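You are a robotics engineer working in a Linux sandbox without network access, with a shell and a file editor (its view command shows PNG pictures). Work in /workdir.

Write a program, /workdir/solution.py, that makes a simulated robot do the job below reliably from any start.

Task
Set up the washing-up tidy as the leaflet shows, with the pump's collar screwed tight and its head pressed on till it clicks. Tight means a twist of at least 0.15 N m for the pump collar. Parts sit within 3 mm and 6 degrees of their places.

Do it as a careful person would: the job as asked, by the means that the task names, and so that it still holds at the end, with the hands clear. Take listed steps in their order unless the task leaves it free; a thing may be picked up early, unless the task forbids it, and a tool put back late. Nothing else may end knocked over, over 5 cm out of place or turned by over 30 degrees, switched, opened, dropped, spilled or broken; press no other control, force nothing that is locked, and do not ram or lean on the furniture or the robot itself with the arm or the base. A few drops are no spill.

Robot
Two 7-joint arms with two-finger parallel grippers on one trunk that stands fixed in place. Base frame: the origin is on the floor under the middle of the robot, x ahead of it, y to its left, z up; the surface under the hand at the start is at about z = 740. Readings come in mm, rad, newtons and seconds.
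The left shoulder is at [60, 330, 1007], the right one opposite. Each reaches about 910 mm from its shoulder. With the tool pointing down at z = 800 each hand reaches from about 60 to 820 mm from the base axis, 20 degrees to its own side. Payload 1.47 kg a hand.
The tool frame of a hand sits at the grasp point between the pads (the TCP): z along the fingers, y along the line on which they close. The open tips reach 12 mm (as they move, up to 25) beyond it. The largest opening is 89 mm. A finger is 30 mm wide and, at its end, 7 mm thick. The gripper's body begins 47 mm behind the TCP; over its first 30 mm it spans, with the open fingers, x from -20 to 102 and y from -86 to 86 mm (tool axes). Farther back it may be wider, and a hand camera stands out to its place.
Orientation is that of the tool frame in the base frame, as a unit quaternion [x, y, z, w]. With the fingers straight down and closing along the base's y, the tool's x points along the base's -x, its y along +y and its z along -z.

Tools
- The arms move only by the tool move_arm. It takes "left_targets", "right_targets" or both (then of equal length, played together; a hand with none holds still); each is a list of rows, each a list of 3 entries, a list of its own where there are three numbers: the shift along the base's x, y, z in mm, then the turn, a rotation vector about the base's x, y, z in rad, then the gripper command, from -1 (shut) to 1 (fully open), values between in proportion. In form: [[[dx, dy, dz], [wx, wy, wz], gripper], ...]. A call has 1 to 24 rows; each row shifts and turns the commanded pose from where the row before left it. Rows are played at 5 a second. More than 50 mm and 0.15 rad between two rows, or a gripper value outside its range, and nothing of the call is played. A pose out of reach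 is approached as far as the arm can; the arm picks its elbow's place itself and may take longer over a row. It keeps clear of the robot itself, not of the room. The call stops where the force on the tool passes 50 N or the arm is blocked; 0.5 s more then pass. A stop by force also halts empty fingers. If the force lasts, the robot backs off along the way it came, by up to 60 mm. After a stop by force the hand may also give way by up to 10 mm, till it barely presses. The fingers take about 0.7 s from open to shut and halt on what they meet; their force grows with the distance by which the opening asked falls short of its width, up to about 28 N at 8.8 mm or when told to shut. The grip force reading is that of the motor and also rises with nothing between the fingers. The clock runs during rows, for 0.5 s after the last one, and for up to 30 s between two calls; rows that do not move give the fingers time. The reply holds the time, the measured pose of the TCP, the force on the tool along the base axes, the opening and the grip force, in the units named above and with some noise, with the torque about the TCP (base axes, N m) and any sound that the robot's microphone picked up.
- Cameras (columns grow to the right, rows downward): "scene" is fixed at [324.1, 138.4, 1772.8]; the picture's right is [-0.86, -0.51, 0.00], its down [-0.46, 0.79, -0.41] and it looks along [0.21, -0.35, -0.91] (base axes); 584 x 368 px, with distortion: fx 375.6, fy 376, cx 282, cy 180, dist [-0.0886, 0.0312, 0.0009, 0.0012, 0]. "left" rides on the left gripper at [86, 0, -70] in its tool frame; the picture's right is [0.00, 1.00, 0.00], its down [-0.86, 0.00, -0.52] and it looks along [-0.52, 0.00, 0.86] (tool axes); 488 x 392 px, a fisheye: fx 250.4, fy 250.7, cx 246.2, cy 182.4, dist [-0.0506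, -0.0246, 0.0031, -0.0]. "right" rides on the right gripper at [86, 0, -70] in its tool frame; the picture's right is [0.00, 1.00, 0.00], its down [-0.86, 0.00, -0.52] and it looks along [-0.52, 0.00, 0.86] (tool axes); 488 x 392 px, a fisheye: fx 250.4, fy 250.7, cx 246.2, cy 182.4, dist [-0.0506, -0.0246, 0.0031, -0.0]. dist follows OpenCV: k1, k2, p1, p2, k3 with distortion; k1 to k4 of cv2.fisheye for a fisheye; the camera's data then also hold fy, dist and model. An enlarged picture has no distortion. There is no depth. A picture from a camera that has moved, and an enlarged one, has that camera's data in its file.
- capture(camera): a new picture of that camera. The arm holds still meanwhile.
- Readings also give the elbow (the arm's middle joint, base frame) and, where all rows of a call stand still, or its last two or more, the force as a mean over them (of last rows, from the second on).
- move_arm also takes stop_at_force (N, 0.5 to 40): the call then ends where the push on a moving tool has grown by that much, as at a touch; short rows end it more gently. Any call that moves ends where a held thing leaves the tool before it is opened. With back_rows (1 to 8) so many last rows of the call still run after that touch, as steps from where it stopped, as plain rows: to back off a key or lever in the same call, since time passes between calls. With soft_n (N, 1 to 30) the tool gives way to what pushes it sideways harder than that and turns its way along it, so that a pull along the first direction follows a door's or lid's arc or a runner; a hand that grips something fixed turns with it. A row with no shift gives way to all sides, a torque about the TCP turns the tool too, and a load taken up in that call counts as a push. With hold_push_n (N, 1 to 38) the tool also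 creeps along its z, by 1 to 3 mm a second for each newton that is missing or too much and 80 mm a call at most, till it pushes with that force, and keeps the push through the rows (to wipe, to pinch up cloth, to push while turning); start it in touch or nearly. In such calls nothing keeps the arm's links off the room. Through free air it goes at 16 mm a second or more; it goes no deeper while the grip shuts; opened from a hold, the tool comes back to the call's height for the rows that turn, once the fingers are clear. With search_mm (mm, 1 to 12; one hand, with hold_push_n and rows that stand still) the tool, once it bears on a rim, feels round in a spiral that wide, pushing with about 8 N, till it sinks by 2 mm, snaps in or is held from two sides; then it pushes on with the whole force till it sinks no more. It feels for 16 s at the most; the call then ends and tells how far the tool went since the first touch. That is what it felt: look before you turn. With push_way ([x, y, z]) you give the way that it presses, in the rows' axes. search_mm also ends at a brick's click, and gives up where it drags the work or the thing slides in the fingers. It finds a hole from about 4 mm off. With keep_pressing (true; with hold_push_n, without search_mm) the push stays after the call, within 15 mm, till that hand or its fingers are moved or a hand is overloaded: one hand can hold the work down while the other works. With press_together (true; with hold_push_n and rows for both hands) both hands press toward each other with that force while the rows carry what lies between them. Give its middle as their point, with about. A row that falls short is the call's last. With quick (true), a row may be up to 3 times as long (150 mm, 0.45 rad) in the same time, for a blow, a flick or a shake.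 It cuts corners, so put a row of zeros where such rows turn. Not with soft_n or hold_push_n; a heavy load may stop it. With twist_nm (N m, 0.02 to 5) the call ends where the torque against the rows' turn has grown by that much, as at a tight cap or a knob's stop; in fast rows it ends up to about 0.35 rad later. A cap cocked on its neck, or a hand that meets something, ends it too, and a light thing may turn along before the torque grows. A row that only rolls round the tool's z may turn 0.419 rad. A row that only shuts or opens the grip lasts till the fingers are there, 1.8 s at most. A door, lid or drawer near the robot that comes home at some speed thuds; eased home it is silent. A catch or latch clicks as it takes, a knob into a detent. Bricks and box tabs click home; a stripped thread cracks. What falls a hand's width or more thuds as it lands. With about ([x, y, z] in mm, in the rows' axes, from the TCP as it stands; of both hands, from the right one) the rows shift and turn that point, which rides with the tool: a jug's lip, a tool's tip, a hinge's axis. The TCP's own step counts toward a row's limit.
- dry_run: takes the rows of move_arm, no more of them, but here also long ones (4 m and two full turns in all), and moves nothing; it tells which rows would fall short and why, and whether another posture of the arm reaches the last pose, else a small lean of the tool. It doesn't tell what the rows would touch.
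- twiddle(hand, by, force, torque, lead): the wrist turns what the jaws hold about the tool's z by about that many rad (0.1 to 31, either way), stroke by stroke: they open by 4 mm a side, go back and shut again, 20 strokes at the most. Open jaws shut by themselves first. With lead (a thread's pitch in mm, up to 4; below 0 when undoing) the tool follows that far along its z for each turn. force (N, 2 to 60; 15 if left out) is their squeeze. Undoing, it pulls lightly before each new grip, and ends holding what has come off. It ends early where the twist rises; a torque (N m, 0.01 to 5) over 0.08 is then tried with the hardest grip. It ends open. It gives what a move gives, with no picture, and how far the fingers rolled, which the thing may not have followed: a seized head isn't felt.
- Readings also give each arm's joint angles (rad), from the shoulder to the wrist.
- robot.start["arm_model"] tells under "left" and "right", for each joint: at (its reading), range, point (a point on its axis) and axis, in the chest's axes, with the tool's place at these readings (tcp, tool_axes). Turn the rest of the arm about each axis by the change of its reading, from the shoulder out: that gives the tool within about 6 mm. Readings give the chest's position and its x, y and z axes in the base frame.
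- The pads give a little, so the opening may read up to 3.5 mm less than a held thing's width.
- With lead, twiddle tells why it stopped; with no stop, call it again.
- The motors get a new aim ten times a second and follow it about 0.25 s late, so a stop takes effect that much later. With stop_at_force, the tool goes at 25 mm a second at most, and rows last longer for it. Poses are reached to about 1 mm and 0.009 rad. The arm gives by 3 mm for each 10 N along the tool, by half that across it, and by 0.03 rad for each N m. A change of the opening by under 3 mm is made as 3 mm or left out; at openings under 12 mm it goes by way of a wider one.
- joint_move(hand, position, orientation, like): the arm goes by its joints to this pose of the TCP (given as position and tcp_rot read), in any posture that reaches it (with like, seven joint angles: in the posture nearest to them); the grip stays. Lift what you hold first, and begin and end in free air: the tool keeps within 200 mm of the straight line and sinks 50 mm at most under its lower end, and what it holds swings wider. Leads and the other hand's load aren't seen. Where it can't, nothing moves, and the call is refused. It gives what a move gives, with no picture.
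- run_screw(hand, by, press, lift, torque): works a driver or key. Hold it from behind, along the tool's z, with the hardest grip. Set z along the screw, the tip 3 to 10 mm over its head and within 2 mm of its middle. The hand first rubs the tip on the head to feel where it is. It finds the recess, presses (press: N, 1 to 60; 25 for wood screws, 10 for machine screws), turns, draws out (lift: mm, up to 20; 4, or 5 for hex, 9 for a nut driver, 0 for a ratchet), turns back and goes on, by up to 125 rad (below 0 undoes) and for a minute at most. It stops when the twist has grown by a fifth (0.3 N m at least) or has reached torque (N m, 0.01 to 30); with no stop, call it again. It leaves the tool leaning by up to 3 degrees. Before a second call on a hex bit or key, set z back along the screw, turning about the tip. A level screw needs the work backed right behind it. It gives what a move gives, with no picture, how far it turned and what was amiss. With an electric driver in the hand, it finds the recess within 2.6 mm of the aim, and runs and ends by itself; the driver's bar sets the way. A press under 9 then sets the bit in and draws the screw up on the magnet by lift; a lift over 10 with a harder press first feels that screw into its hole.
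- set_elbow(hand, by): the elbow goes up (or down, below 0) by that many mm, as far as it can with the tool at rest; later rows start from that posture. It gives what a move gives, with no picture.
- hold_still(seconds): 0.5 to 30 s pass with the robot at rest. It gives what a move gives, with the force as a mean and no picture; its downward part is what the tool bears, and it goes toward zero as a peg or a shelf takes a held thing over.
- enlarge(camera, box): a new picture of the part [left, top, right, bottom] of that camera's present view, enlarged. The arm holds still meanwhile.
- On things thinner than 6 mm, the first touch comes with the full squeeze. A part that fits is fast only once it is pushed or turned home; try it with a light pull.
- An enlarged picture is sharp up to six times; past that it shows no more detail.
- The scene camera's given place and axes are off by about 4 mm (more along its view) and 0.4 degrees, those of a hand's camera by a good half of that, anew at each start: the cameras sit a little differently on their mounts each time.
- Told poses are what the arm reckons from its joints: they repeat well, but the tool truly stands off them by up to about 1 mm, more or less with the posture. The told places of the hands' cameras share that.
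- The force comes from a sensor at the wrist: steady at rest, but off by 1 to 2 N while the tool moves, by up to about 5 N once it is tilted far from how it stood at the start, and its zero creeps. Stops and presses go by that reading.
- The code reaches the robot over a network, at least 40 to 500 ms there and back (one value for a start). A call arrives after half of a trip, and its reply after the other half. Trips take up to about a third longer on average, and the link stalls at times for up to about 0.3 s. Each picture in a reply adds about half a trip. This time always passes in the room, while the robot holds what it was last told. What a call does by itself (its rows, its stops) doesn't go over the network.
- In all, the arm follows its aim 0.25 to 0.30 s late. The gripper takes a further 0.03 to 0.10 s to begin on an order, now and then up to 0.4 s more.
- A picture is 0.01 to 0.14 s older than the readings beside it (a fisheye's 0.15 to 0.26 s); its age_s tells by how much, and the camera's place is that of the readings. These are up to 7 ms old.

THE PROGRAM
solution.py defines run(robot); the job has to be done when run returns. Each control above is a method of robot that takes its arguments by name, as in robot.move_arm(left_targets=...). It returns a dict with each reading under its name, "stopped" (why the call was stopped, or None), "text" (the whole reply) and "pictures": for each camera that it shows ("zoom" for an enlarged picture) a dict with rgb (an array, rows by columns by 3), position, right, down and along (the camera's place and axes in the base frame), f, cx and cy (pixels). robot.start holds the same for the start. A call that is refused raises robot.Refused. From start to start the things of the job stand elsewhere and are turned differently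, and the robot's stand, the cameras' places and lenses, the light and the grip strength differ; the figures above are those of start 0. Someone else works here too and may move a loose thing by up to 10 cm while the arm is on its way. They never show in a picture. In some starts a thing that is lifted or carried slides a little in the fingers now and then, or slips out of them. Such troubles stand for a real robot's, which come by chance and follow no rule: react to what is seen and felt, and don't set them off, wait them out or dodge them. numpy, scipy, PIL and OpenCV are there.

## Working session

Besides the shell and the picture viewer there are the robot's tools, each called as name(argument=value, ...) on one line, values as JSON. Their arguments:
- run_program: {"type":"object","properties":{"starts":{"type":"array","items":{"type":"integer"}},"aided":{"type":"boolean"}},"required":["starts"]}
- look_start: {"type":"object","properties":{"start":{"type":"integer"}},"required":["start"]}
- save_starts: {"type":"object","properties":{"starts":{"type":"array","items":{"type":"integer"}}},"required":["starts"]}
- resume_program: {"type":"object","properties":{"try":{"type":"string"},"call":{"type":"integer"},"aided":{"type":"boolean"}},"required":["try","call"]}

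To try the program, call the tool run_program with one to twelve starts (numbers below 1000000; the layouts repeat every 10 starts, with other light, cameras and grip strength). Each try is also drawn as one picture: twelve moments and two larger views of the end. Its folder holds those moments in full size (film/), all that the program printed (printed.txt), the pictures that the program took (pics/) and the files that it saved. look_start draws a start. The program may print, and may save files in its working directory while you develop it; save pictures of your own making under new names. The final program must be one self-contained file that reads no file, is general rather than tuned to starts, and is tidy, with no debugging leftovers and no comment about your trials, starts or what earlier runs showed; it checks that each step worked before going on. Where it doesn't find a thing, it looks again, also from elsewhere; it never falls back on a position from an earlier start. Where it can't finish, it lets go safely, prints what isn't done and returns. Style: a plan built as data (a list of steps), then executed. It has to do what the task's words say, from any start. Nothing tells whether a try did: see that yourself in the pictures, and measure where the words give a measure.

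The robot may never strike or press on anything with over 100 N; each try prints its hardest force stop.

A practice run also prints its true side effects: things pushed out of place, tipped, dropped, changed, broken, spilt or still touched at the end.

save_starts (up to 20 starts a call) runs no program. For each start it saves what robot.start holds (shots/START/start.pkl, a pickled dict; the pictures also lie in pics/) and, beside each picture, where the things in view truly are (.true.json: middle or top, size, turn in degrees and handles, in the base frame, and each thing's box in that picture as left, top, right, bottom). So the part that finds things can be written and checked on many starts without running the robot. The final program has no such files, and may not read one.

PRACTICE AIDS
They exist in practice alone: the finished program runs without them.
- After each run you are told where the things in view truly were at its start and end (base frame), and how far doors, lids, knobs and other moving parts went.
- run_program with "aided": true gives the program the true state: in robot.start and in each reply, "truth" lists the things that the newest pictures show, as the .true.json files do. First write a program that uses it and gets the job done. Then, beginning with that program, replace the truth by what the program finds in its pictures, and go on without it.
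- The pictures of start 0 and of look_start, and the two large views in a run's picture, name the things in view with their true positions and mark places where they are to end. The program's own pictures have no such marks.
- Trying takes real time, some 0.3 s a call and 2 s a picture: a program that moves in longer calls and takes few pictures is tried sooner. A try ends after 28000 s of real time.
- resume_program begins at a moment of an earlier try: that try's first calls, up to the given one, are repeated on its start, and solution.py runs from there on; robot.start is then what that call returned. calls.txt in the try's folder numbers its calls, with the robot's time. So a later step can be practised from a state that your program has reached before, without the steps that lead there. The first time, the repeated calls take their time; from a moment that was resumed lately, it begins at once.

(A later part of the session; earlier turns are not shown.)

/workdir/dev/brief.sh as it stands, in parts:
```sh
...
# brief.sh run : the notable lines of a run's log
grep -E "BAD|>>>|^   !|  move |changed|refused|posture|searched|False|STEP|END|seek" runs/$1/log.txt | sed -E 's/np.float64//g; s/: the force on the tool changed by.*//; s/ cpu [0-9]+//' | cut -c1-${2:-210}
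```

run_program(starts=[21,22,28])

```text
start 21: the program ran to its end; ended at 1451 s after 815 calls; force stops 0; side effects: none; picture: runs/020_start21/film.png
truly, at the start (base frame, mm): sponge cradle middle [492.0, -235.0, 771.0], turned 97.0 degrees; brush dish middle [616.0, -205.0, 763.0], turned -90.0 degrees; palm brush middle [698.0, -176.0, 786.0], turned -84.0 degrees; square flask middle [585.0, 205.0, 810.0], turned -5.0 degrees; pump barrel middle [651.0, 195.0, 823.0], turned -90.0 degrees; cloth rail middle [704.0, 0.0, 823.0], turned -90.0 degrees; pump collar middle [742.0, 175.0, 749.0], turned 40.0 degrees; pump head middle [672.0, 29.0, 761.0], turned 88.0 degrees; red tape gun middle [390.0, 744.0, 769.0], turned 10.0 degrees; tidy tray middle [561.0, 10.0, 762.0], turned -90.0 degrees; tidy parts board middle [586.0, 10.0, 767.0], turned -90.0 degrees
truly, at the end (base frame, mm): sponge cradle middle [548.0, 10.0, 780.0], turned -90.0 degrees; brush dish middle [547.0, -71.0, 772.0], turned -110.0 degrees; palm brush middle [547.0, -72.0, 800.0], turned -22.0 degrees; square flask middle [561.0, 92.0, 819.0], turned -89.0 degrees; pump barrel middle [561.0, 92.0, 843.0], turned 92.0 degrees; cloth rail middle [768.0, 13.0, 771.0], turned -91.0 degrees; pump collar middle [561.0, 92.0, 876.0], turned 63.0 degrees; pump head middle [561.0, 75.0, 914.0], turned -90.0 degrees
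set the sponge cradle into the middle pocket: the sponge cradle is not where it was
set the sponge cradle into the middle pocket: the sponge cradle was let fall by the test
set the brush dish into the round pocket: the brush dish was let fall by the test
stand the brush in its dish: the palm brush was let fall by the test
stand the flask in the square pocket: the flask was let fall by the test
hang the pump barrel in the flask: the pump barrel was let fall by the test
screw the collar on tight: the pump collar was let fall by the test
press the pump head on till it clicks: the pump head was let fall by the test
stand the cloth rail in its holes: the cloth rail was let fall by the test
stand the cloth rail in its holes: the cloth rail is not where it was
stand the cloth rail in its holes: the cloth rail is not where it was
stand the cloth rail in its holes: the cloth rail is not where it was
stand the cloth rail in its holes: the cloth rail is not where it was
stand the cloth rail in its holes: the cloth rail does not get to its place
Not done: stand the cloth rail in its holes; check that all still sits; check the spout; draw the hands back

start 22: the program ran to its end; ended at 1400 s after 738 calls; force stops 0; side effects: none; picture: runs/020_start22/film.png
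truly, at the start (base frame, mm): sponge cradle middle [466.0, -341.0, 771.0], turned -111.0 degrees; brush dish middle [601.0, -260.0, 763.0], turned 168.0 degrees; palm brush middle [768.0, -261.0, 779.0], turned -13.0 degrees; square flask middle [561.0, 264.0, 766.0], turned -159.0 degrees; pump barrel middle [651.0, 95.0, 823.0], turned -90.0 degrees; cloth rail middle [704.0, -100.0, 823.0], turned -90.0 degrees; pump collar middle [688.0, -201.0, 759.0], turned 108.0 degrees; pump head middle [666.0, -62.0, 761.0], turned -90.0 degrees; tidy tray middle [561.0, -90.0, 762.0], turned -90.0 degrees; tidy parts board middle [586.0, -90.0, 767.0], turned -90.0 degrees
truly, at the end (base frame, mm): sponge cradle middle [549.0, -89.0, 780.0], turned -90.0 degrees; brush dish middle [548.0, -171.0, 772.0], turned -22.0 degrees; palm brush middle [549.0, -172.0, 800.0], turned -45.0 degrees; square flask middle [561.0, -8.0, 819.0], turned -179.0 degrees; pump barrel middle [561.0, -8.0, 843.0], turned 31.0 degrees; cloth rail middle [598.0, -125.0, 828.0], turned -90.0 degrees; pump collar middle [561.0, -8.0, 876.0], turned 178.0 degrees; pump head middle [561.0, -26.0, 914.0], turned -91.0 degrees
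set the sponge cradle into the middle pocket: the sponge cradle was let fall by the test
set the brush dish into the round pocket: the brush dish was let fall by the test
stand the brush in its dish: the palm brush was let fall by the test
stand the flask in the square pocket: the flask was let fall by the test
hang the pump barrel in the flask: the pump barrel was let fall by the test
screw the collar on tight: the pump collar was let fall by the test
press the pump head on till it clicks: the pump head was let fall by the test
stand the cloth rail in its holes: the cloth rail was let fall by the test
The washing-up tidy is set up.

start 28: the program ran to its end; ended at 1900 s after 1048 calls; force stops 0; side effects: none; picture: runs/020_start28/film.png
truly, at the start (base frame, mm): sponge cradle middle [489.0, -425.0, 766.0], turned -47.0 degrees; brush dish middle [718.0, -357.0, 763.0], turned 129.0 degrees; palm brush middle [765.0, -246.0, 778.0], turned -94.0 degrees; square flask middle [576.0, 22.0, 810.0], turned -85.0 degrees; pump barrel middle [651.0, 45.0, 823.0], turned -90.0 degrees; cloth rail middle [704.0, -150.0, 823.0], turned -90.0 degrees; pump collar middle [746.0, 65.0, 749.0], turned -171.0 degrees; pump head middle [663.0, -200.0, 761.0], turned 109.0 degrees; red tape gun middle [390.0, 594.0, 769.0], turned 10.0 degrees; tidy tray middle [561.0, -140.0, 762.0], turned -90.0 degrees; brown carton right wall middle [366.0, 815.0, 744.0], turned to 2.0 degrees (shut 90.0, open 0.0); brown carton right top flap middle [448.0, 815.0, 744.0], turned to -0.0 degrees (shut 90.0, open 0.0); tidy parts board middle [586.0, -140.0, 767.0], turned -90.0 degrees; brown carton right bottom flap middle [283.0, 815.0, 744.0], turned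 to -0.0 degrees (shut 90.0, open 0.0); brown carton back wall middle [366.0, 845.0, 751.0], turned to 178.0 degrees (shut 90.0, open 0.0); brown carton back top flap middle [452.0, 845.0, 751.0], turned to 0.0 degrees (shut 90.0, open 0.0)
truly, at the end (base frame, mm): sponge cradle middle [548.0, -140.0, 780.0], turned -90.0 degrees; brush dish middle [549.0, -222.0, 772.0], turned 26.0 degrees; palm brush middle [549.0, -223.0, 800.0], turned 44.0 degrees; square flask middle [561.0, -58.0, 819.0], turned 92.0 degrees; pump barrel middle [561.0, -58.0, 843.0], turned -161.0 degrees; cloth rail middle [704.0, -150.0, 823.0], turned -90.0 degrees; pump collar middle [561.0, -58.0, 876.0], turned 93.0 degrees; pump head middle [558.0, 105.0, 758.0], turned 24.0 degrees; tidy tray middle [561.0, -140.0, 762.0], turned -90.0 degrees; red tape gun middle [390.0, 594.0, 769.0], turned 10.0 degrees
truly, parts that move: brown carton right wall turns from 90 (shut) to 0 (open) degrees: 2 at the start, 2 to 2 on the way, 2 at the end; brown carton right top flap turns from 90 (shut) to 0 (open) degrees: -0 at the start, -0 to -0 on the way, -0 at the end; brown carton right bottom flap turns from 90 (shut) to 0 (open) degrees: -0 at the start, -0 to -0 on the way, -0 at the end; brown carton back wall turns from 90 (shut) to 0 (open) degrees: 178 at the start, 178 to 178 on the way, 178 at the end; brown carton back top flap turns from 90 (shut) to 0 (open) degrees: 0 at the start, 0 to 0 on the way, 0 at the end
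set the sponge cradle into the middle pocket: the sponge cradle was let fall by the test
set the brush dish into the round pocket: the brush dish was let fall by the test
stand the brush in its dish: the palm brush was let fall by the test
stand the flask in the square pocket: the flask was let fall by the test
hang the pump barrel in the flask: the pump barrel was let fall by the test
screw the collar on tight: the pump collar was let fall by the test
press the pump head on till it clicks: the pump head slipped out of the fingers
press the pump head on till it clicks: the pump head does not get to its place
press the pump head on till it clicks: the pump head does not get to its place
press the pump head on till it clicks: the pump head does not get to its place
press the pump head on till it clicks: the pump head slipped out of the fingers
press the pump head on till it clicks: the fingers missed the pump head
Not done: press the pump head on till it clicks; point the spout at the cradle; stand the cloth rail in its holes; check that all still sits; check the spout; draw the hands back
```

```bash
cd /workdir; for s in 21 22; do echo == $s; grep -E "BAD|>>>|^   !|  move |changed|posture|False|END|DROP|seek" runs/020_start$s/log.txt | sed -E 's/np.float64//g; s/: the force on the tool changed by.*//; s/ cpu [0-9]+//' | cut -c1-170 | sed -n '/DROP/,$p' | grep -v "  final"; done
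```

```text
== 21
   DROP sponge cradle from [ 541. -155.  812.]
>>> set the sponge cradle into the middle pocket: the sponge cradle was let fall by the test
  seek sponge cradle [([536.0, -154.0, 772.0], (0.34)), ([539.0, -172.0, 772.0], (0.24)), ([523.0, -173.0, 778.0], (0.24))]
  move sponge cradle right cost 0.1 w 52 flaw 0.0 seat | tilt 0 az 10 cam -81 -> tilt 0 az 0 cam 90 at [549.  10. 759.] up [0. 0. 1.]
  move sponge cradle right cost 0.2 w 52 flaw 0.0 seat | tilt 0 az 5 cam -81 -> tilt 1 az 159 cam 90 at [549.  10. 759.] up [0. 0. 1.]
  move brush dish right cost 1.5 w 54 flaw 0.5 seat | tilt 0 az 78 cam -15 -> tilt 0 az 0 cam 15 at [549. -72. 759.] up [0. 0. 1.]
  move brush dish right cost 1.5 w 54 flaw 0.5 seat | tilt 0 az -98 cam -15 -> tilt 1 az -79 cam -45 at [549. -72. 759.] up [0. 0. 1.]
   DROP brush dish from [ 624. -208.  806.]
>>> set the brush dish into the round pocket: the brush dish was let fall by the test
  seek brush dish [([624.0, -208.0, 765.0], (0.59)), ([623.0, -208.0, 764.0], (0.55)), ([621.0, -212.0, 771.0], (0.39))]
  move brush dish right cost 1.5 w 54 flaw 0.5 seat | tilt 0 az -51 cam -90 -> tilt 0 az 0 cam 15 at [549. -72. 759.] up [0. 0. 1.]
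  move brush dish right cost 0.9 w 54 flaw 0.5 seat | tilt 0 az 169 cam -90 -> tilt 1 az -118 cam -105 at [549. -72. 759.] up [0. 0. 1.]
  move palm brush right cost 0.8 w 42 flaw 0.0 seat | tilt 0 az 151 cam -63 -> tilt 0 az 0 cam 15 at [549. -71. 764.] up [0. 0. 1.]
  move palm brush right cost 0.4 w 42 flaw 0.0 seat | tilt 0 az -122 cam -63 -> tilt 1 az -137 cam -90 at [549. -71. 764.] up [0. 0. 1.]
   DROP palm brush from [578. -83. 841.]
>>> stand the brush in its dish: the palm brush was let fall by the test
  seek palm brush [([667.0, -71.0, 773.0], (0.42)), ([654.0, -57.0, 790.0], (0.27)), ([661.0, -56.0, 790.0], (0.24))]
  move palm brush right cost 7.2 w 34 flaw 1.0 seat | tilt 60 az 109 cam 110 -> tilt 30 az -180 cam 0 at [549. -71. 764.] up [0. 0. 1.]
  move palm brush right cost 0.0 w 34 flaw 1.0 seat | tilt 60 az 110 cam 110 -> tilt 7 az 31 cam 16 at [549. -71. 764.] up [0. 0. 1.]
  move flask left cost 0.0 w 52 flaw 0.0 seat | tilt 0 az 48 cam -5 -> tilt 0 az 0 cam 90 at [562.  93. 759.] up [0. 0. 1.]
  move flask left cost 0.0 w 52 flaw 0.0 seat | tilt 1 az 20 cam -4 -> tilt 1 az 125 cam 90 at [562.  93. 759.] up [0. 0. 1.]
   DROP flask from [583. 237. 858.]
>>> stand the flask in the square pocket: the flask was let fall by the test
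  seek flask [([584.0, 239.0, 809.0], (0.43))]
  move flask left cost 0.0 w 52 flaw 0.0 seat | tilt 0 az -85 cam -2 -> tilt 0 az 0 cam 90 at [562.  93. 759.] up [0. 0. 1.]
  move flask left cost 0.0 w 52 flaw 0.0 seat | tilt 0 az 179 cam -3 -> tilt 0 az 126 cam -90 at [562.  93. 759.] up [0. 0. 1.]
  move pump barrel left cost 0.3 w 15 flaw 0.0 seat | tilt 0 az -103 cam 90 -> tilt 0 az 0 cam 45 at [562.  93. 776.] up [0. 0. 1.]
  move pump barrel left cost 0.8 w 15 flaw 0.0 seat | tilt 0 az 72 cam 90 -> tilt 0 az 149 cam -90 at [562.  93. 776.] up [0. 0. 1.]
   DROP pump barrel from [639. 185. 911.]
>>> hang the pump barrel in the flask: the pump barrel was let fall by the test
  seek pump barrel [([683.0, 145.0, 759.0], (0.43)), ([683.0, 144.0, 769.0], (0.31)), ([321.0, 309.0, 752.0], (0.25))]
  move pump barrel left cost 8.7 w 15 flaw 1.0 seat | tilt 3 az -4 cam -132 -> tilt 82 az 60 cam 60 at [562.  93. 776.] up [0. 0. 1.]
  move pump barrel left cost 7.1 w 15 flaw 1.0 seat | tilt 3 az -8 cam -132 -> tilt 82 az -120 cam -121 at [562.  93. 776.] up [0. 0. 1.]
  move pump collar left cost 1.1 w 36 flaw 0.0 seat | tilt 0 az 123 cam -4 -> tilt 0 az 0 cam -165 at [563.  94. 866.] up [0. 0. 1.]
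  move pump collar left cost 0.5 w 36 flaw 0.0 seat | tilt 0 az -2 cam -4 -> tilt 1 az 94 cam 30 at [563.  94. 866.] up [0. 0. 1.]
   DROP pump collar from [740. 188. 803.]
>>> screw the collar on tight: the pump collar was let fall by the test
  seek pump collar [([744.0, 187.0, 750.0], (0.53)), ([917.0, -122.0, 759.0], (0.45)), ([738.0, 152.0, 758.0], (0.43))]
  move pump collar left cost 1.2 w 36 flaw 0.0 seat | tilt 0 az 109 cam -4 -> tilt 0 az 0 cam -165 at [563.  94. 866.] up [0. 0. 1.]
  move pump collar left cost 0.4 w 36 flaw 0.0 seat | tilt 0 az 77 cam -4 -> tilt 1 az -74 cam -150 at [563.  94. 866.] up [0. 0. 1.]
   ! call 474 t 861 twiddle  the twist at the wrist rose to the torque asked for   fingers rolled: 15.027 strokes: 7
  move pump head left cost 15.5 w 7 flaw 6.0 set down | tilt 33 az 26 cam -84 -> tilt 33 az 163 cam 53 at [529. 253. 753.] up [0. 0. 1.]
  move pump head left cost 7.2 w 7 flaw 6.0 set down | tilt 33 az 26 cam -84 -> tilt 35 az -150 cam 100 at [516. 258. 753.] up [0. 0. 1.]
   DROP pump head from [615. 253. 888.]
>>> press the pump head on till it clicks: the pump head was let fall by the test
  seek pump head [([615.0, 237.0, 760.0], (0.39)), ([483.0, -65.0, 768.0], (0.31)), ([480.0, -78.0, 760.0], (0.3))]
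  move pump head left cost 0.1 w 24 flaw 0.0 seat | tilt 0 az 46 cam 95 -> tilt 0 az 0 cam 120 at [562.  92. 904.] up [0. 0. 1.]
  move pump head left cost 0.0 w 24 flaw 0.0 seat | tilt 0 az 3 cam 96 -> tilt 1 az 1 cam 116 at [562.  92. 904.] up [0. 0. 1.]
   ! call 534 t 962 move_arm 6 stopped in row 4 (left hand)
   ! call 539 t 969 move_arm   HEARD  snap
  move cloth rail right cost 1.1 w 6 flaw 0.0 seat | tilt 15 az 0 cam 90 -> tilt 15 az -0 cam 90 at [599. -25. 759.] up [0. 0. 1.]
  move cloth rail right cost 1.0 w 6 flaw 0.0 seat | tilt 15 az 2 cam 91 -> tilt 15 az 2 cam 90 at [599. -25. 759.] up [0. 0. 1.]
   DROP cloth rail from [662.  -8. 879.]
>>> stand the cloth rail in its holes: the cloth rail was let fall by the test
  seek cloth rail [([687.0, -522.0, 783.0], (0.34)), ([630.0, -504.0, 786.0], (0.28)), ([672.0, -524.0, 781.0], (0.26))]
   [87] BAD cloth rail mid [ 634.8 -507.6  786.7] tilt 115.7 yaw 23.8 score 0.19 [0.31 0.07] share [1. 1.] moved -1.0 {t116 s0.19 g-70 c0.88 | t90 s0.38 g165 c0.90 | t120
   [88] BAD cloth rail mid [ 626.1 -544.6  765.9] tilt 89.4 yaw 90.7 score 0.33 [0.38 0.29] share [1. 1.] moved -1.0 {t89 s0.33 g124 c0.89 | t90 s0.35 g141 c0.89 | t89 s0
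  move cloth rail right cost 1.6 w 0 flaw 0.0 drag | tilt 18 az -0 cam 61 -> tilt 18 az -0 cam 61 at [ 686. -465.  829.] up [-0.  -0.7 -0.7]
   [89] BAD cloth rail mid [ 695.7 -550.3  782.3] tilt 134.2 yaw 2.3 score 0.31 [0.18 0.48] share [1.   0.86] moved 11.2 {t134 s0.31 g76 c0.94 | t93 s0.19 g-34 c0.95 | t1
>>> stand the cloth rail in its holes: the cloth rail is not where it was
  seek cloth rail [([578.0, -540.0, 801.0], (0.24)), ([757.0, -536.0, 808.0], (0.21)), ([687.0, -543.0, 787.0], (0.2))]
   [91] BAD cloth rail mid [ 754.5 -541.   801.7] tilt 77.0 yaw -118.1 score 0.30 [0.25 0.36] share [0.87 0.88] moved -1.0 {t77 s0.30 g63 c0.87 | t88 s0.27 g55 c0.92 | t1
  move cloth rail right cost 1.3 w 0 flaw 0.0 drag | tilt 18 az -0 cam 61 -> tilt 18 az -0 cam 61 at [ 628. -456.  804.] up [ 0.  -0.9 -0.5]
   [93] BAD cloth rail mid [ 621.6 -547.7  770.6] tilt 125.5 yaw 2.3 score 0.37 [0.39 0.35] share [1.   0.29] moved 6.7 {t125 s0.37 g84 c0.92 | t124 s0.37 g79 c0.92 | t12
>>> stand the cloth rail in its holes: the cloth rail is not where it was
  seek cloth rail [([715.0, -282.0, 812.0], (0.26)), ([704.0, -552.0, 799.0], (0.25)), ([785.0, -551.0, 813.0], (0.24))]
   [96] BAD cloth rail mid [ 790.3 -548.7  808.6] tilt 126.5 yaw -30.9 score 0.21 [0.06 0.35] share [0.82 0.91] moved -1.0 {t127 s0.21 g-29 c0.89 | t132 s0.24 g-19 c0.88 
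  move cloth rail right cost 17.4 w 6 flaw 3.0 seat | tilt 45 az 66 cam -68 -> tilt 52 az 60 cam 60 at [599. -25. 759.] up [0. 0. 1.]
   changed [-14.91 -18.93  25.82   1.75   0.1    2.19]
  move cloth rail right cost 12.9 w 6 flaw 3.0 seat | tilt 66 az -88 cam 48 -> tilt 38 az 120 cam 120 at [599. -25. 759.] up [0. 0. 1.]
   [98] BAD cloth rail mid [ 692.8 -309.9  806.2] tilt 101.5 yaw 162.8 score 0.19 [0.16 0.24] share [1. 1.] moved 7.9 {t102 s0.19 g-35 c0.82 | t69 s0.29 g98 c0.86 | t79 s
>>> stand the cloth rail in its holes: the cloth rail is not where it was
  seek cloth rail [([910.0, 110.0, 779.0], (0.39)), ([905.0, 282.0, 782.0], (0.38)), ([914.0, 106.0, 779.0], (0.36))]
   [99] BAD cloth rail mid [917.  108.5 782.1] tilt 113.3 yaw 69.7 score 0.14 [0.09 0.18] share [0.99 1.  ] moved -1.0 {t113 s0.14 g-105 c0.90 | t129 s0.37 g102 c0.92 | t
   [100] BAD cloth rail mid [904.8 284.9 786. ] tilt 67.2 yaw -114.9 score 0.08 [0.06 0.1 ] share [0.94 1.  ] moved -1.0 {t67 s0.08 g-167 c0.86 | t119 s0.42 g122 c0.91 | 
  move cloth rail right cost 2.1 w 0 flaw 0.0 drag | tilt 18 az -30 cam 31 -> tilt 18 az -30 cam 31 at [ 718. -457.  833.] up [-0.  -0.7 -0.7]
  move cloth rail right cost 31.9 w 6 flaw 3.0 seat | tilt 22 az -112 cam -3 -> tilt 82 az 105 cam 105 at [599. -25. 759.] up [0. 0. 1.]
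   [103] BAD cloth rail mid [ 685.7 -559.4  791.4] tilt 89.6 yaw 91.0 score 0.34 [0.37 0.33] share [0.88 0.97] moved 3.5 {t90 s0.34 g138 c0.90 | t86 s0.38 g129 c0.91 | t4
>>> stand the cloth rail in its holes: the cloth rail is not where it was
  seek cloth rail [([739.0, -441.0, 823.0], (0.29)), ([690.0, -559.0, 817.0], (0.28)), ([850.0, -554.0, 824.0], (0.26))]
   [104] BAD cloth rail mid [ 743.4 -438.3  816.3] tilt 129.4 yaw 104.5 score 0.16 [0.13 0.19] share [0.89 0.94] moved -1.0 {t129 s0.16 g-66 c0.73 | t99 s0.29 g49 c0.71 |
   [105] BAD cloth rail mid [ 685.7 -569.3  814.3] tilt 145.4 yaw -11.7 score 0.19 [0.08 0.31] share [0.97 1.  ] moved -1.0 {t145 s0.19 g-37 c0.83 | t104 s0.33 g90 c0.90 
   [106] BAD cloth rail mid [ 848.8 -552.   825.9] tilt 61.0 yaw -129.5 score 0.18 [0.03 0.27] share [0.44 0.77] moved -1.0 {t61 s0.18 g-28 c0.80 | t135 s0.36 g67 c0.59 |
  seek cloth rail [([736.0, 5.0, 786.0], (0.24)), ([788.0, -49.0, 807.0], (0.23)), ([753.0, -8.0, 759.0], (0.23))]
  move cloth rail left cost 3.0 w 0 flaw 0.0 drag | tilt 18 az -30 cam -120 -> tilt 18 az -30 cam -120 at [758.  74. 815.] up [ 0.8  0.  -0.5]
  move cloth rail left cost 1.5 w 0 flaw 0.0 drag | tilt 0 az 31 cam 120 -> tilt 0 az 31 cam 120 at [688.  67. 811.] up [ 0.8  0.  -0.6]
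  move cloth rail left cost 1.5 w 0 flaw 0.0 drag | tilt 0 az 15 cam 120 -> tilt 0 az 15 cam 120 at [687.  63. 816.] up [ 0.8  0.  -0.6]
  seek cloth rail [([765.0, 12.0, 768.0], (0.29)), ([764.0, 8.0, 770.0], (0.28)), ([770.0, 5.0, 773.0], (0.26))]
  move cloth rail left cost 2.0 w 0 flaw 0.0 drag | tilt 18 az -30 cam -91 -> tilt 18 az -30 cam -91 at [750.  56. 801.] up [ 0.9 -0.  -0.4]
  seek cloth rail [([761.0, 17.0, 757.0], (0.3)), ([831.0, -51.0, 788.0], (0.3)), ([774.0, 17.0, 787.0], (0.28))]
  move cloth rail left cost 4.4 w 0 flaw 0.0 drag | tilt 18 az -30 cam -120 -> tilt 18 az -30 cam -120 at [749. 107. 800.] up [ 0.9 -0.  -0.4]
  move cloth rail left cost 2.0 w 0 flaw 0.0 drag | tilt 18 az -30 cam 89 -> tilt 18 az -30 cam 89 at [750.  60. 799.] up [ 0.9 -0.  -0.4]
>>> stand the cloth rail in its holes: the cloth rail does not get to its place
>>> Not done: stand the cloth rail in its holes; check that all still sits; check the spout; draw the hands back
END call 815 t 1450.5
== 22
   DROP sponge cradle from [ 494. -307.  809.]
>>> set the sponge cradle into the middle pocket: the sponge cradle was let fall by the test
  seek sponge cradle [([491.0, -304.0, 771.0], (0.37)), ([508.0, -304.0, 772.0], (0.27)), ([496.0, -292.0, 788.0], (0.22))]
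  move sponge cradle right cost 0.1 w 52 flaw 0.0 seat | tilt 0 az -72 cam -106 -> tilt 0 az 0 cam 90 at [547. -89. 759.] up [0. 0. 1.]
  move sponge cradle right cost 0.4 w 52 flaw 0.0 seat | tilt 0 az -98 cam -106 -> tilt 1 az -79 cam -90 at [547. -89. 759.] up [0. 0. 1.]
  move brush dish right cost 1.5 w 54 flaw 0.5 seat | tilt 0 az -75 cam 137 -> tilt 0 az 0 cam 90 at [ 549. -170.  759.] up [0. 0. 1.]
  move brush dish right cost 2.0 w 54 flaw 0.5 seat | tilt 0 az 158 cam 137 -> tilt 2 az 166 cam 165 at [ 549. -170.  759.] up [0. 0. 1.]
   DROP brush dish from [ 585. -269.  812.]
>>> set the brush dish into the round pocket: the brush dish was let fall by the test
  seek brush dish [([585.0, -269.0, 766.0], (0.48)), ([587.0, -270.0, 769.0], (0.47)), ([584.0, -268.0, 764.0], (0.44))]
  move brush dish right cost 1.5 w 54 flaw 0.5 seat | tilt 0 az 179 cam 137 -> tilt 0 az 0 cam 90 at [ 549. -170.  759.] up [0. 0. 1.]
  move brush dish right cost 1.3 w 54 flaw 0.5 seat | tilt 0 az -156 cam 137 -> tilt 2 az -81 cam -60 at [ 549. -170.  759.] up [0. 0. 1.]
  move palm brush right cost 7.4 w 34 flaw 1.0 seat | tilt 27 az -11 cam 7 -> tilt 75 az 121 cam 121 at [ 548. -171.  764.] up [0. 0. 1.]
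  move palm brush right cost 4.9 w 34 flaw 1.0 seat | tilt 26 az -11 cam 8 -> tilt 75 az 121 cam 118 at [ 548. -171.  764.] up [0. 0. 1.]
   DROP palm brush from [ 543. -176.  891.]
>>> stand the brush in its dish: the palm brush was let fall by the test
  seek palm brush [([584.0, -146.0, 799.0], (0.32)), ([583.0, -142.0, 793.0], (0.23)), ([587.0, -154.0, 813.0], (0.16))]
  move palm brush right cost 12.1 w 42 flaw 0.0 set down | tilt 16 az 98 cam 23 -> tilt 22 az 135 cam 135 at [519.  96. 775.] up [-0.7  0.7  0. ]
  move palm brush right cost 11.1 w 42 flaw 0.0 set down | tilt 16 az 97 cam 24 -> tilt 23 az 135 cam 135 at [519.  96. 775.] up [-0.7  0.7  0. ]
  move palm brush right cost 4.8 w 34 flaw 1.0 seat | tilt 37 az -45 cam 135 -> tilt 52 az -104 cam -104 at [ 548. -171.  764.] up [0. 0. 1.]
  move palm brush right cost 2.4 w 34 flaw 1.0 seat | tilt 38 az -46 cam 134 -> tilt 53 az -104 cam -105 at [ 548. -171.  764.] up [0. 0. 1.]
  move flask left cost 4.4 w 52 flaw 0.0 seat | tilt 45 az -69 cam -69 -> tilt 45 az -89 cam 91 at [559.  -6. 759.] up [0. 0. 1.]
  move flask left cost 2.3 w 52 flaw 0.0 seat | tilt 45 az -69 cam -69 -> tilt 46 az -90 cam 90 at [559.  -6. 759.] up [0. 0. 1.]
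   DROP flask from [536. 117. 888.]
>>> stand the flask in the square pocket: the flask was let fall by the test
  seek flask [([481.0, 116.0, 776.0], (0.55))]
  move flask right cost 4.1 w 52 flaw 0.0 seat | tilt 53 az -40 cam -40 -> tilt 38 az 91 cam -89 at [559.  -6. 759.] up [0. 0. 1.]
  move flask right cost 1.5 w 52 flaw 0.0 seat | tilt 53 az -40 cam -39 -> tilt 38 az 92 cam -88 at [559.  -6. 759.] up [0. 0. 1.]
  move pump barrel left cost 0.3 w 15 flaw 0.0 seat | tilt 0 az 89 cam 14 -> tilt 0 az 0 cam -165 at [561.  -8. 775.] up [0. 0. 1.]
  move pump barrel left cost 0.4 w 15 flaw 0.0 seat | tilt 0 az -128 cam 14 -> tilt 0 az 173 cam -45 at [561.  -8. 775.] up [0. 0. 1.]
   DROP pump barrel from [634.  96. 937.]
>>> hang the pump barrel in the flask: the pump barrel was let fall by the test
  seek pump barrel [([659.0, 62.0, 760.0], (0.43)), ([791.0, -145.0, 754.0], (0.22))]
  move pump barrel left cost 10.0 w 15 flaw 1.0 seat | tilt 6 az -57 cam -31 -> tilt 90 az -120 cam -120 at [561.  -8. 775.] up [0. 0. 1.]
  move pump barrel left cost 9.3 w 15 flaw 1.0 seat | tilt 6 az -58 cam -31 -> tilt 90 az -120 cam 106 at [561.  -8. 775.] up [0. 0. 1.]
  move pump collar right cost 1.2 w 36 flaw 0.7 seat | tilt 7 az 39 cam 39 -> tilt 8 az -60 cam -60 at [560.  -5. 867.] up [0. 0. 1.]
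  move pump collar right cost 0.5 w 36 flaw 0.7 seat | tilt 7 az 36 cam 39 -> tilt 7 az 11 cam 15 at [560.  -5. 867.] up [0. 0. 1.]
   DROP pump collar from [ 683. -215.  856.]
>>> screw the collar on tight: the pump collar was let fall by the test
  seek pump collar [([684.0, -214.0, 759.0], (0.56)), ([683.0, -215.0, 762.0], (0.39)), ([684.0, -216.0, 764.0], (0.38))]
  move pump collar right cost 0.8 w 36 flaw 0.0 seat | tilt 0 az -64 cam 99 -> tilt 0 az 0 cam 135 at [560.  -5. 867.] up [0. 0. 1.]
  move pump collar right cost 0.4 w 36 flaw 0.0 seat | tilt 0 az -41 cam 99 -> tilt 0 az -54 cam 0 at [560.  -5. 867.] up [0. 0. 1.]
   ! call 509 t 992 twiddle  the twist at the wrist rose to the torque asked for   fingers rolled: 15.743 strokes: 7
  move pump head right cost 13.1 w 59 flaw 4.0 set down | tilt 15 az 1 cam -180 -> tilt 15 az 180 cam -0 at [ 675. -315.  753.] up [0. 0. 1.]
  move pump head right cost 6.2 w 59 flaw 4.0 set down | tilt 15 az 1 cam -179 -> tilt 15 az 180 cam 0 at [ 675. -315.  753.] up [0. 0. 1.]
   DROP pump head from [ 623. -225.  902.]
>>> press the pump head on till it clicks: the pump head was let fall by the test
  seek pump head [([789.0, -620.0, 765.0], (0.4)), ([795.0, -639.0, 756.0], (0.38)), ([790.0, -624.0, 754.0], (0.38))]
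   [81] BAD pump head mid [ 789.5 -618.4  766. ] tilt 105.3 yaw -57.5 score 0.11 [0.11 0.1 ] share [1. 1.] moved -1.0 {t105 s0.11 g-29 c0.39 | t90 s0.11 g-41 c0.48 | t90 
   [82] BAD pump head mid [ 797.8 -645.4  753.2] tilt 90.0 yaw 106.5 score 0.12 [0.13 0.12] share [1. 1.] moved -1.0 {t90 s0.12 g-36 c0.42 | t90 s0.12 g-25 c0.63 | t56 s0
   [83] BAD pump head mid [ 367.6 -352.6  754.2] tilt 90.0 yaw 41.8 score 0.09 [0.09 0.09] share [1. 1.] moved -1.0 {t90 s0.09 g-51 c0.16 | t73 s0.10 g-45 c0.17 | t90 s0.
  seek pump head [([317.0, -544.0, 751.0], (0.35)), ([606.0, -212.0, 769.0], (0.33)), ([684.0, -619.0, 756.0], (0.27))]
   [86] BAD pump head mid [ 318.1 -543.3  748.6] tilt 90.0 yaw -142.5 score 0.11 [0.11 0.11] share [1. 1.] moved -1.0 {t90 s0.11 g-39 c0.26 | t0 s0.12 g-39 c0.27 | t100 s
  move pump head right cost 0.5 w 24 flaw 0.0 seat | tilt 16 az 115 cam 124 -> tilt 8 az 75 cam -105 at [560.  -7. 904.] up [0. 0. 1.]
  move pump head right cost 0.2 w 24 flaw 0.0 seat | tilt 16 az 113 cam 123 -> tilt 7 az 69 cam -106 at [560.  -7. 904.] up [0. 0. 1.]
   ! call 612 t 1189 move_arm   HEARD  snap
  move cloth rail right cost 0.4 w 6 flaw 0.0 seat | tilt 9 az 95 cam -90 -> tilt 8 az -90 cam 90 at [ 598. -124.  759.] up [0. 0. 1.]
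   changed [  1.13   4.85 -11.52   0.06  -0.     0.  ]
  move cloth rail right cost 0.3 w 6 flaw 0.0 seat | tilt 5 az 99 cam -90 -> tilt 0 az 135 cam -90 at [ 598. -124.  759.] up [0. 0. 1.]
   changed [ 0.38 -0.41  8.13 -0.07 -0.01 -0.  ]
  move cloth rail right cost 0.3 w 6 flaw 0.0 seat | tilt 8 az 89 cam -90 -> tilt 8 az -90 cam 90 at [ 598. -124.  759.] up [0. 0. 1.]
   changed [ 0.27 -5.76  3.98  0.01  0.   -0.  ]
  move cloth rail right cost 0.3 w 6 flaw 0.0 seat | tilt 9 az 90 cam -90 -> tilt 8 az -90 cam 90 at [ 598. -124.  759.] up [0. 0. 1.]
  move cloth rail right cost 0.4 w 6 flaw 0.0 seat | tilt 7 az 88 cam -90 -> tilt 10 az -94 cam 90 at [ 598. -124.  759.] up [0. 0. 1.]
   DROP cloth rail from [ 709. -102.  896.]
>>> stand the cloth rail in its holes: the cloth rail was let fall by the test
  seek cloth rail [([907.0, -64.0, 784.0], (0.34)), ([897.0, 29.0, 799.0], (0.34)), ([876.0, -92.0, 753.0], (0.33))]
   [99] BAD cloth rail mid [910.8 -64.4 784.5] tilt 91.0 yaw -16.9 score 0.14 [0.16 0.12] share [1. 1.] moved -1.0 {t91 s0.14 g-95 c0.93 | t90 s0.32 g133 c0.92 | t83 s0.2
   [100] BAD cloth rail mid [892.9  24.7 804.7] tilt 58.4 yaw -59.5 score 0.07 [0.06 0.08] share [1. 1.] moved -1.0 {t58 s0.07 g-156 c0.86 | t131 s0.24 g20 c0.93 | t94 s0
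   [101] BAD cloth rail mid [882.8 -94.9 750.3] tilt 90.1 yaw 90.1 score 0.21 [0.22 0.2 ] share [1. 1.] moved -1.0 {t90 s0.21 g-12 c0.93 | t102 s0.19 g-25 c0.92 | t106 s0
  seek cloth rail [([859.0, -94.0, 754.0], (0.26)), ([793.0, -90.0, 745.0], (0.26)), ([791.0, -94.0, 755.0], (0.26))]
   [104] BAD cloth rail mid [857.5 -98.1 747.9] tilt 88.6 yaw 88.2 score 0.20 [0.23 0.18] share [1. 1.] moved -1.0 {t89 s0.20 g-27 c0.90 | t104 s0.22 g-10 c0.88 | t71 s0.
   [106] BAD cloth rail mid [923.  -97.4 746.6] tilt 90.0 yaw 90.3 score 0.28 [0.31 0.26] share [1. 1.] moved -1.0 {t90 s0.28 g92 c0.86 | t90 s0.31 g138 c0.83 | t90 s0.33
  move cloth rail right cost 21.5 w 6 flaw 3.0 seat | tilt 45 az 83 cam -173 -> tilt 60 az 60 cam -120 at [ 598. -124.  759.] up [0. 0. 1.]
  move cloth rail right cost 15.7 w 6 flaw 3.0 seat | tilt 46 az 83 cam -172 -> tilt 60 az 60 cam -120 at [ 598. -124.  759.] up [0. 0. 1.]
>>> The washing-up tidy is set up.
END call 737 t 1400.3
```

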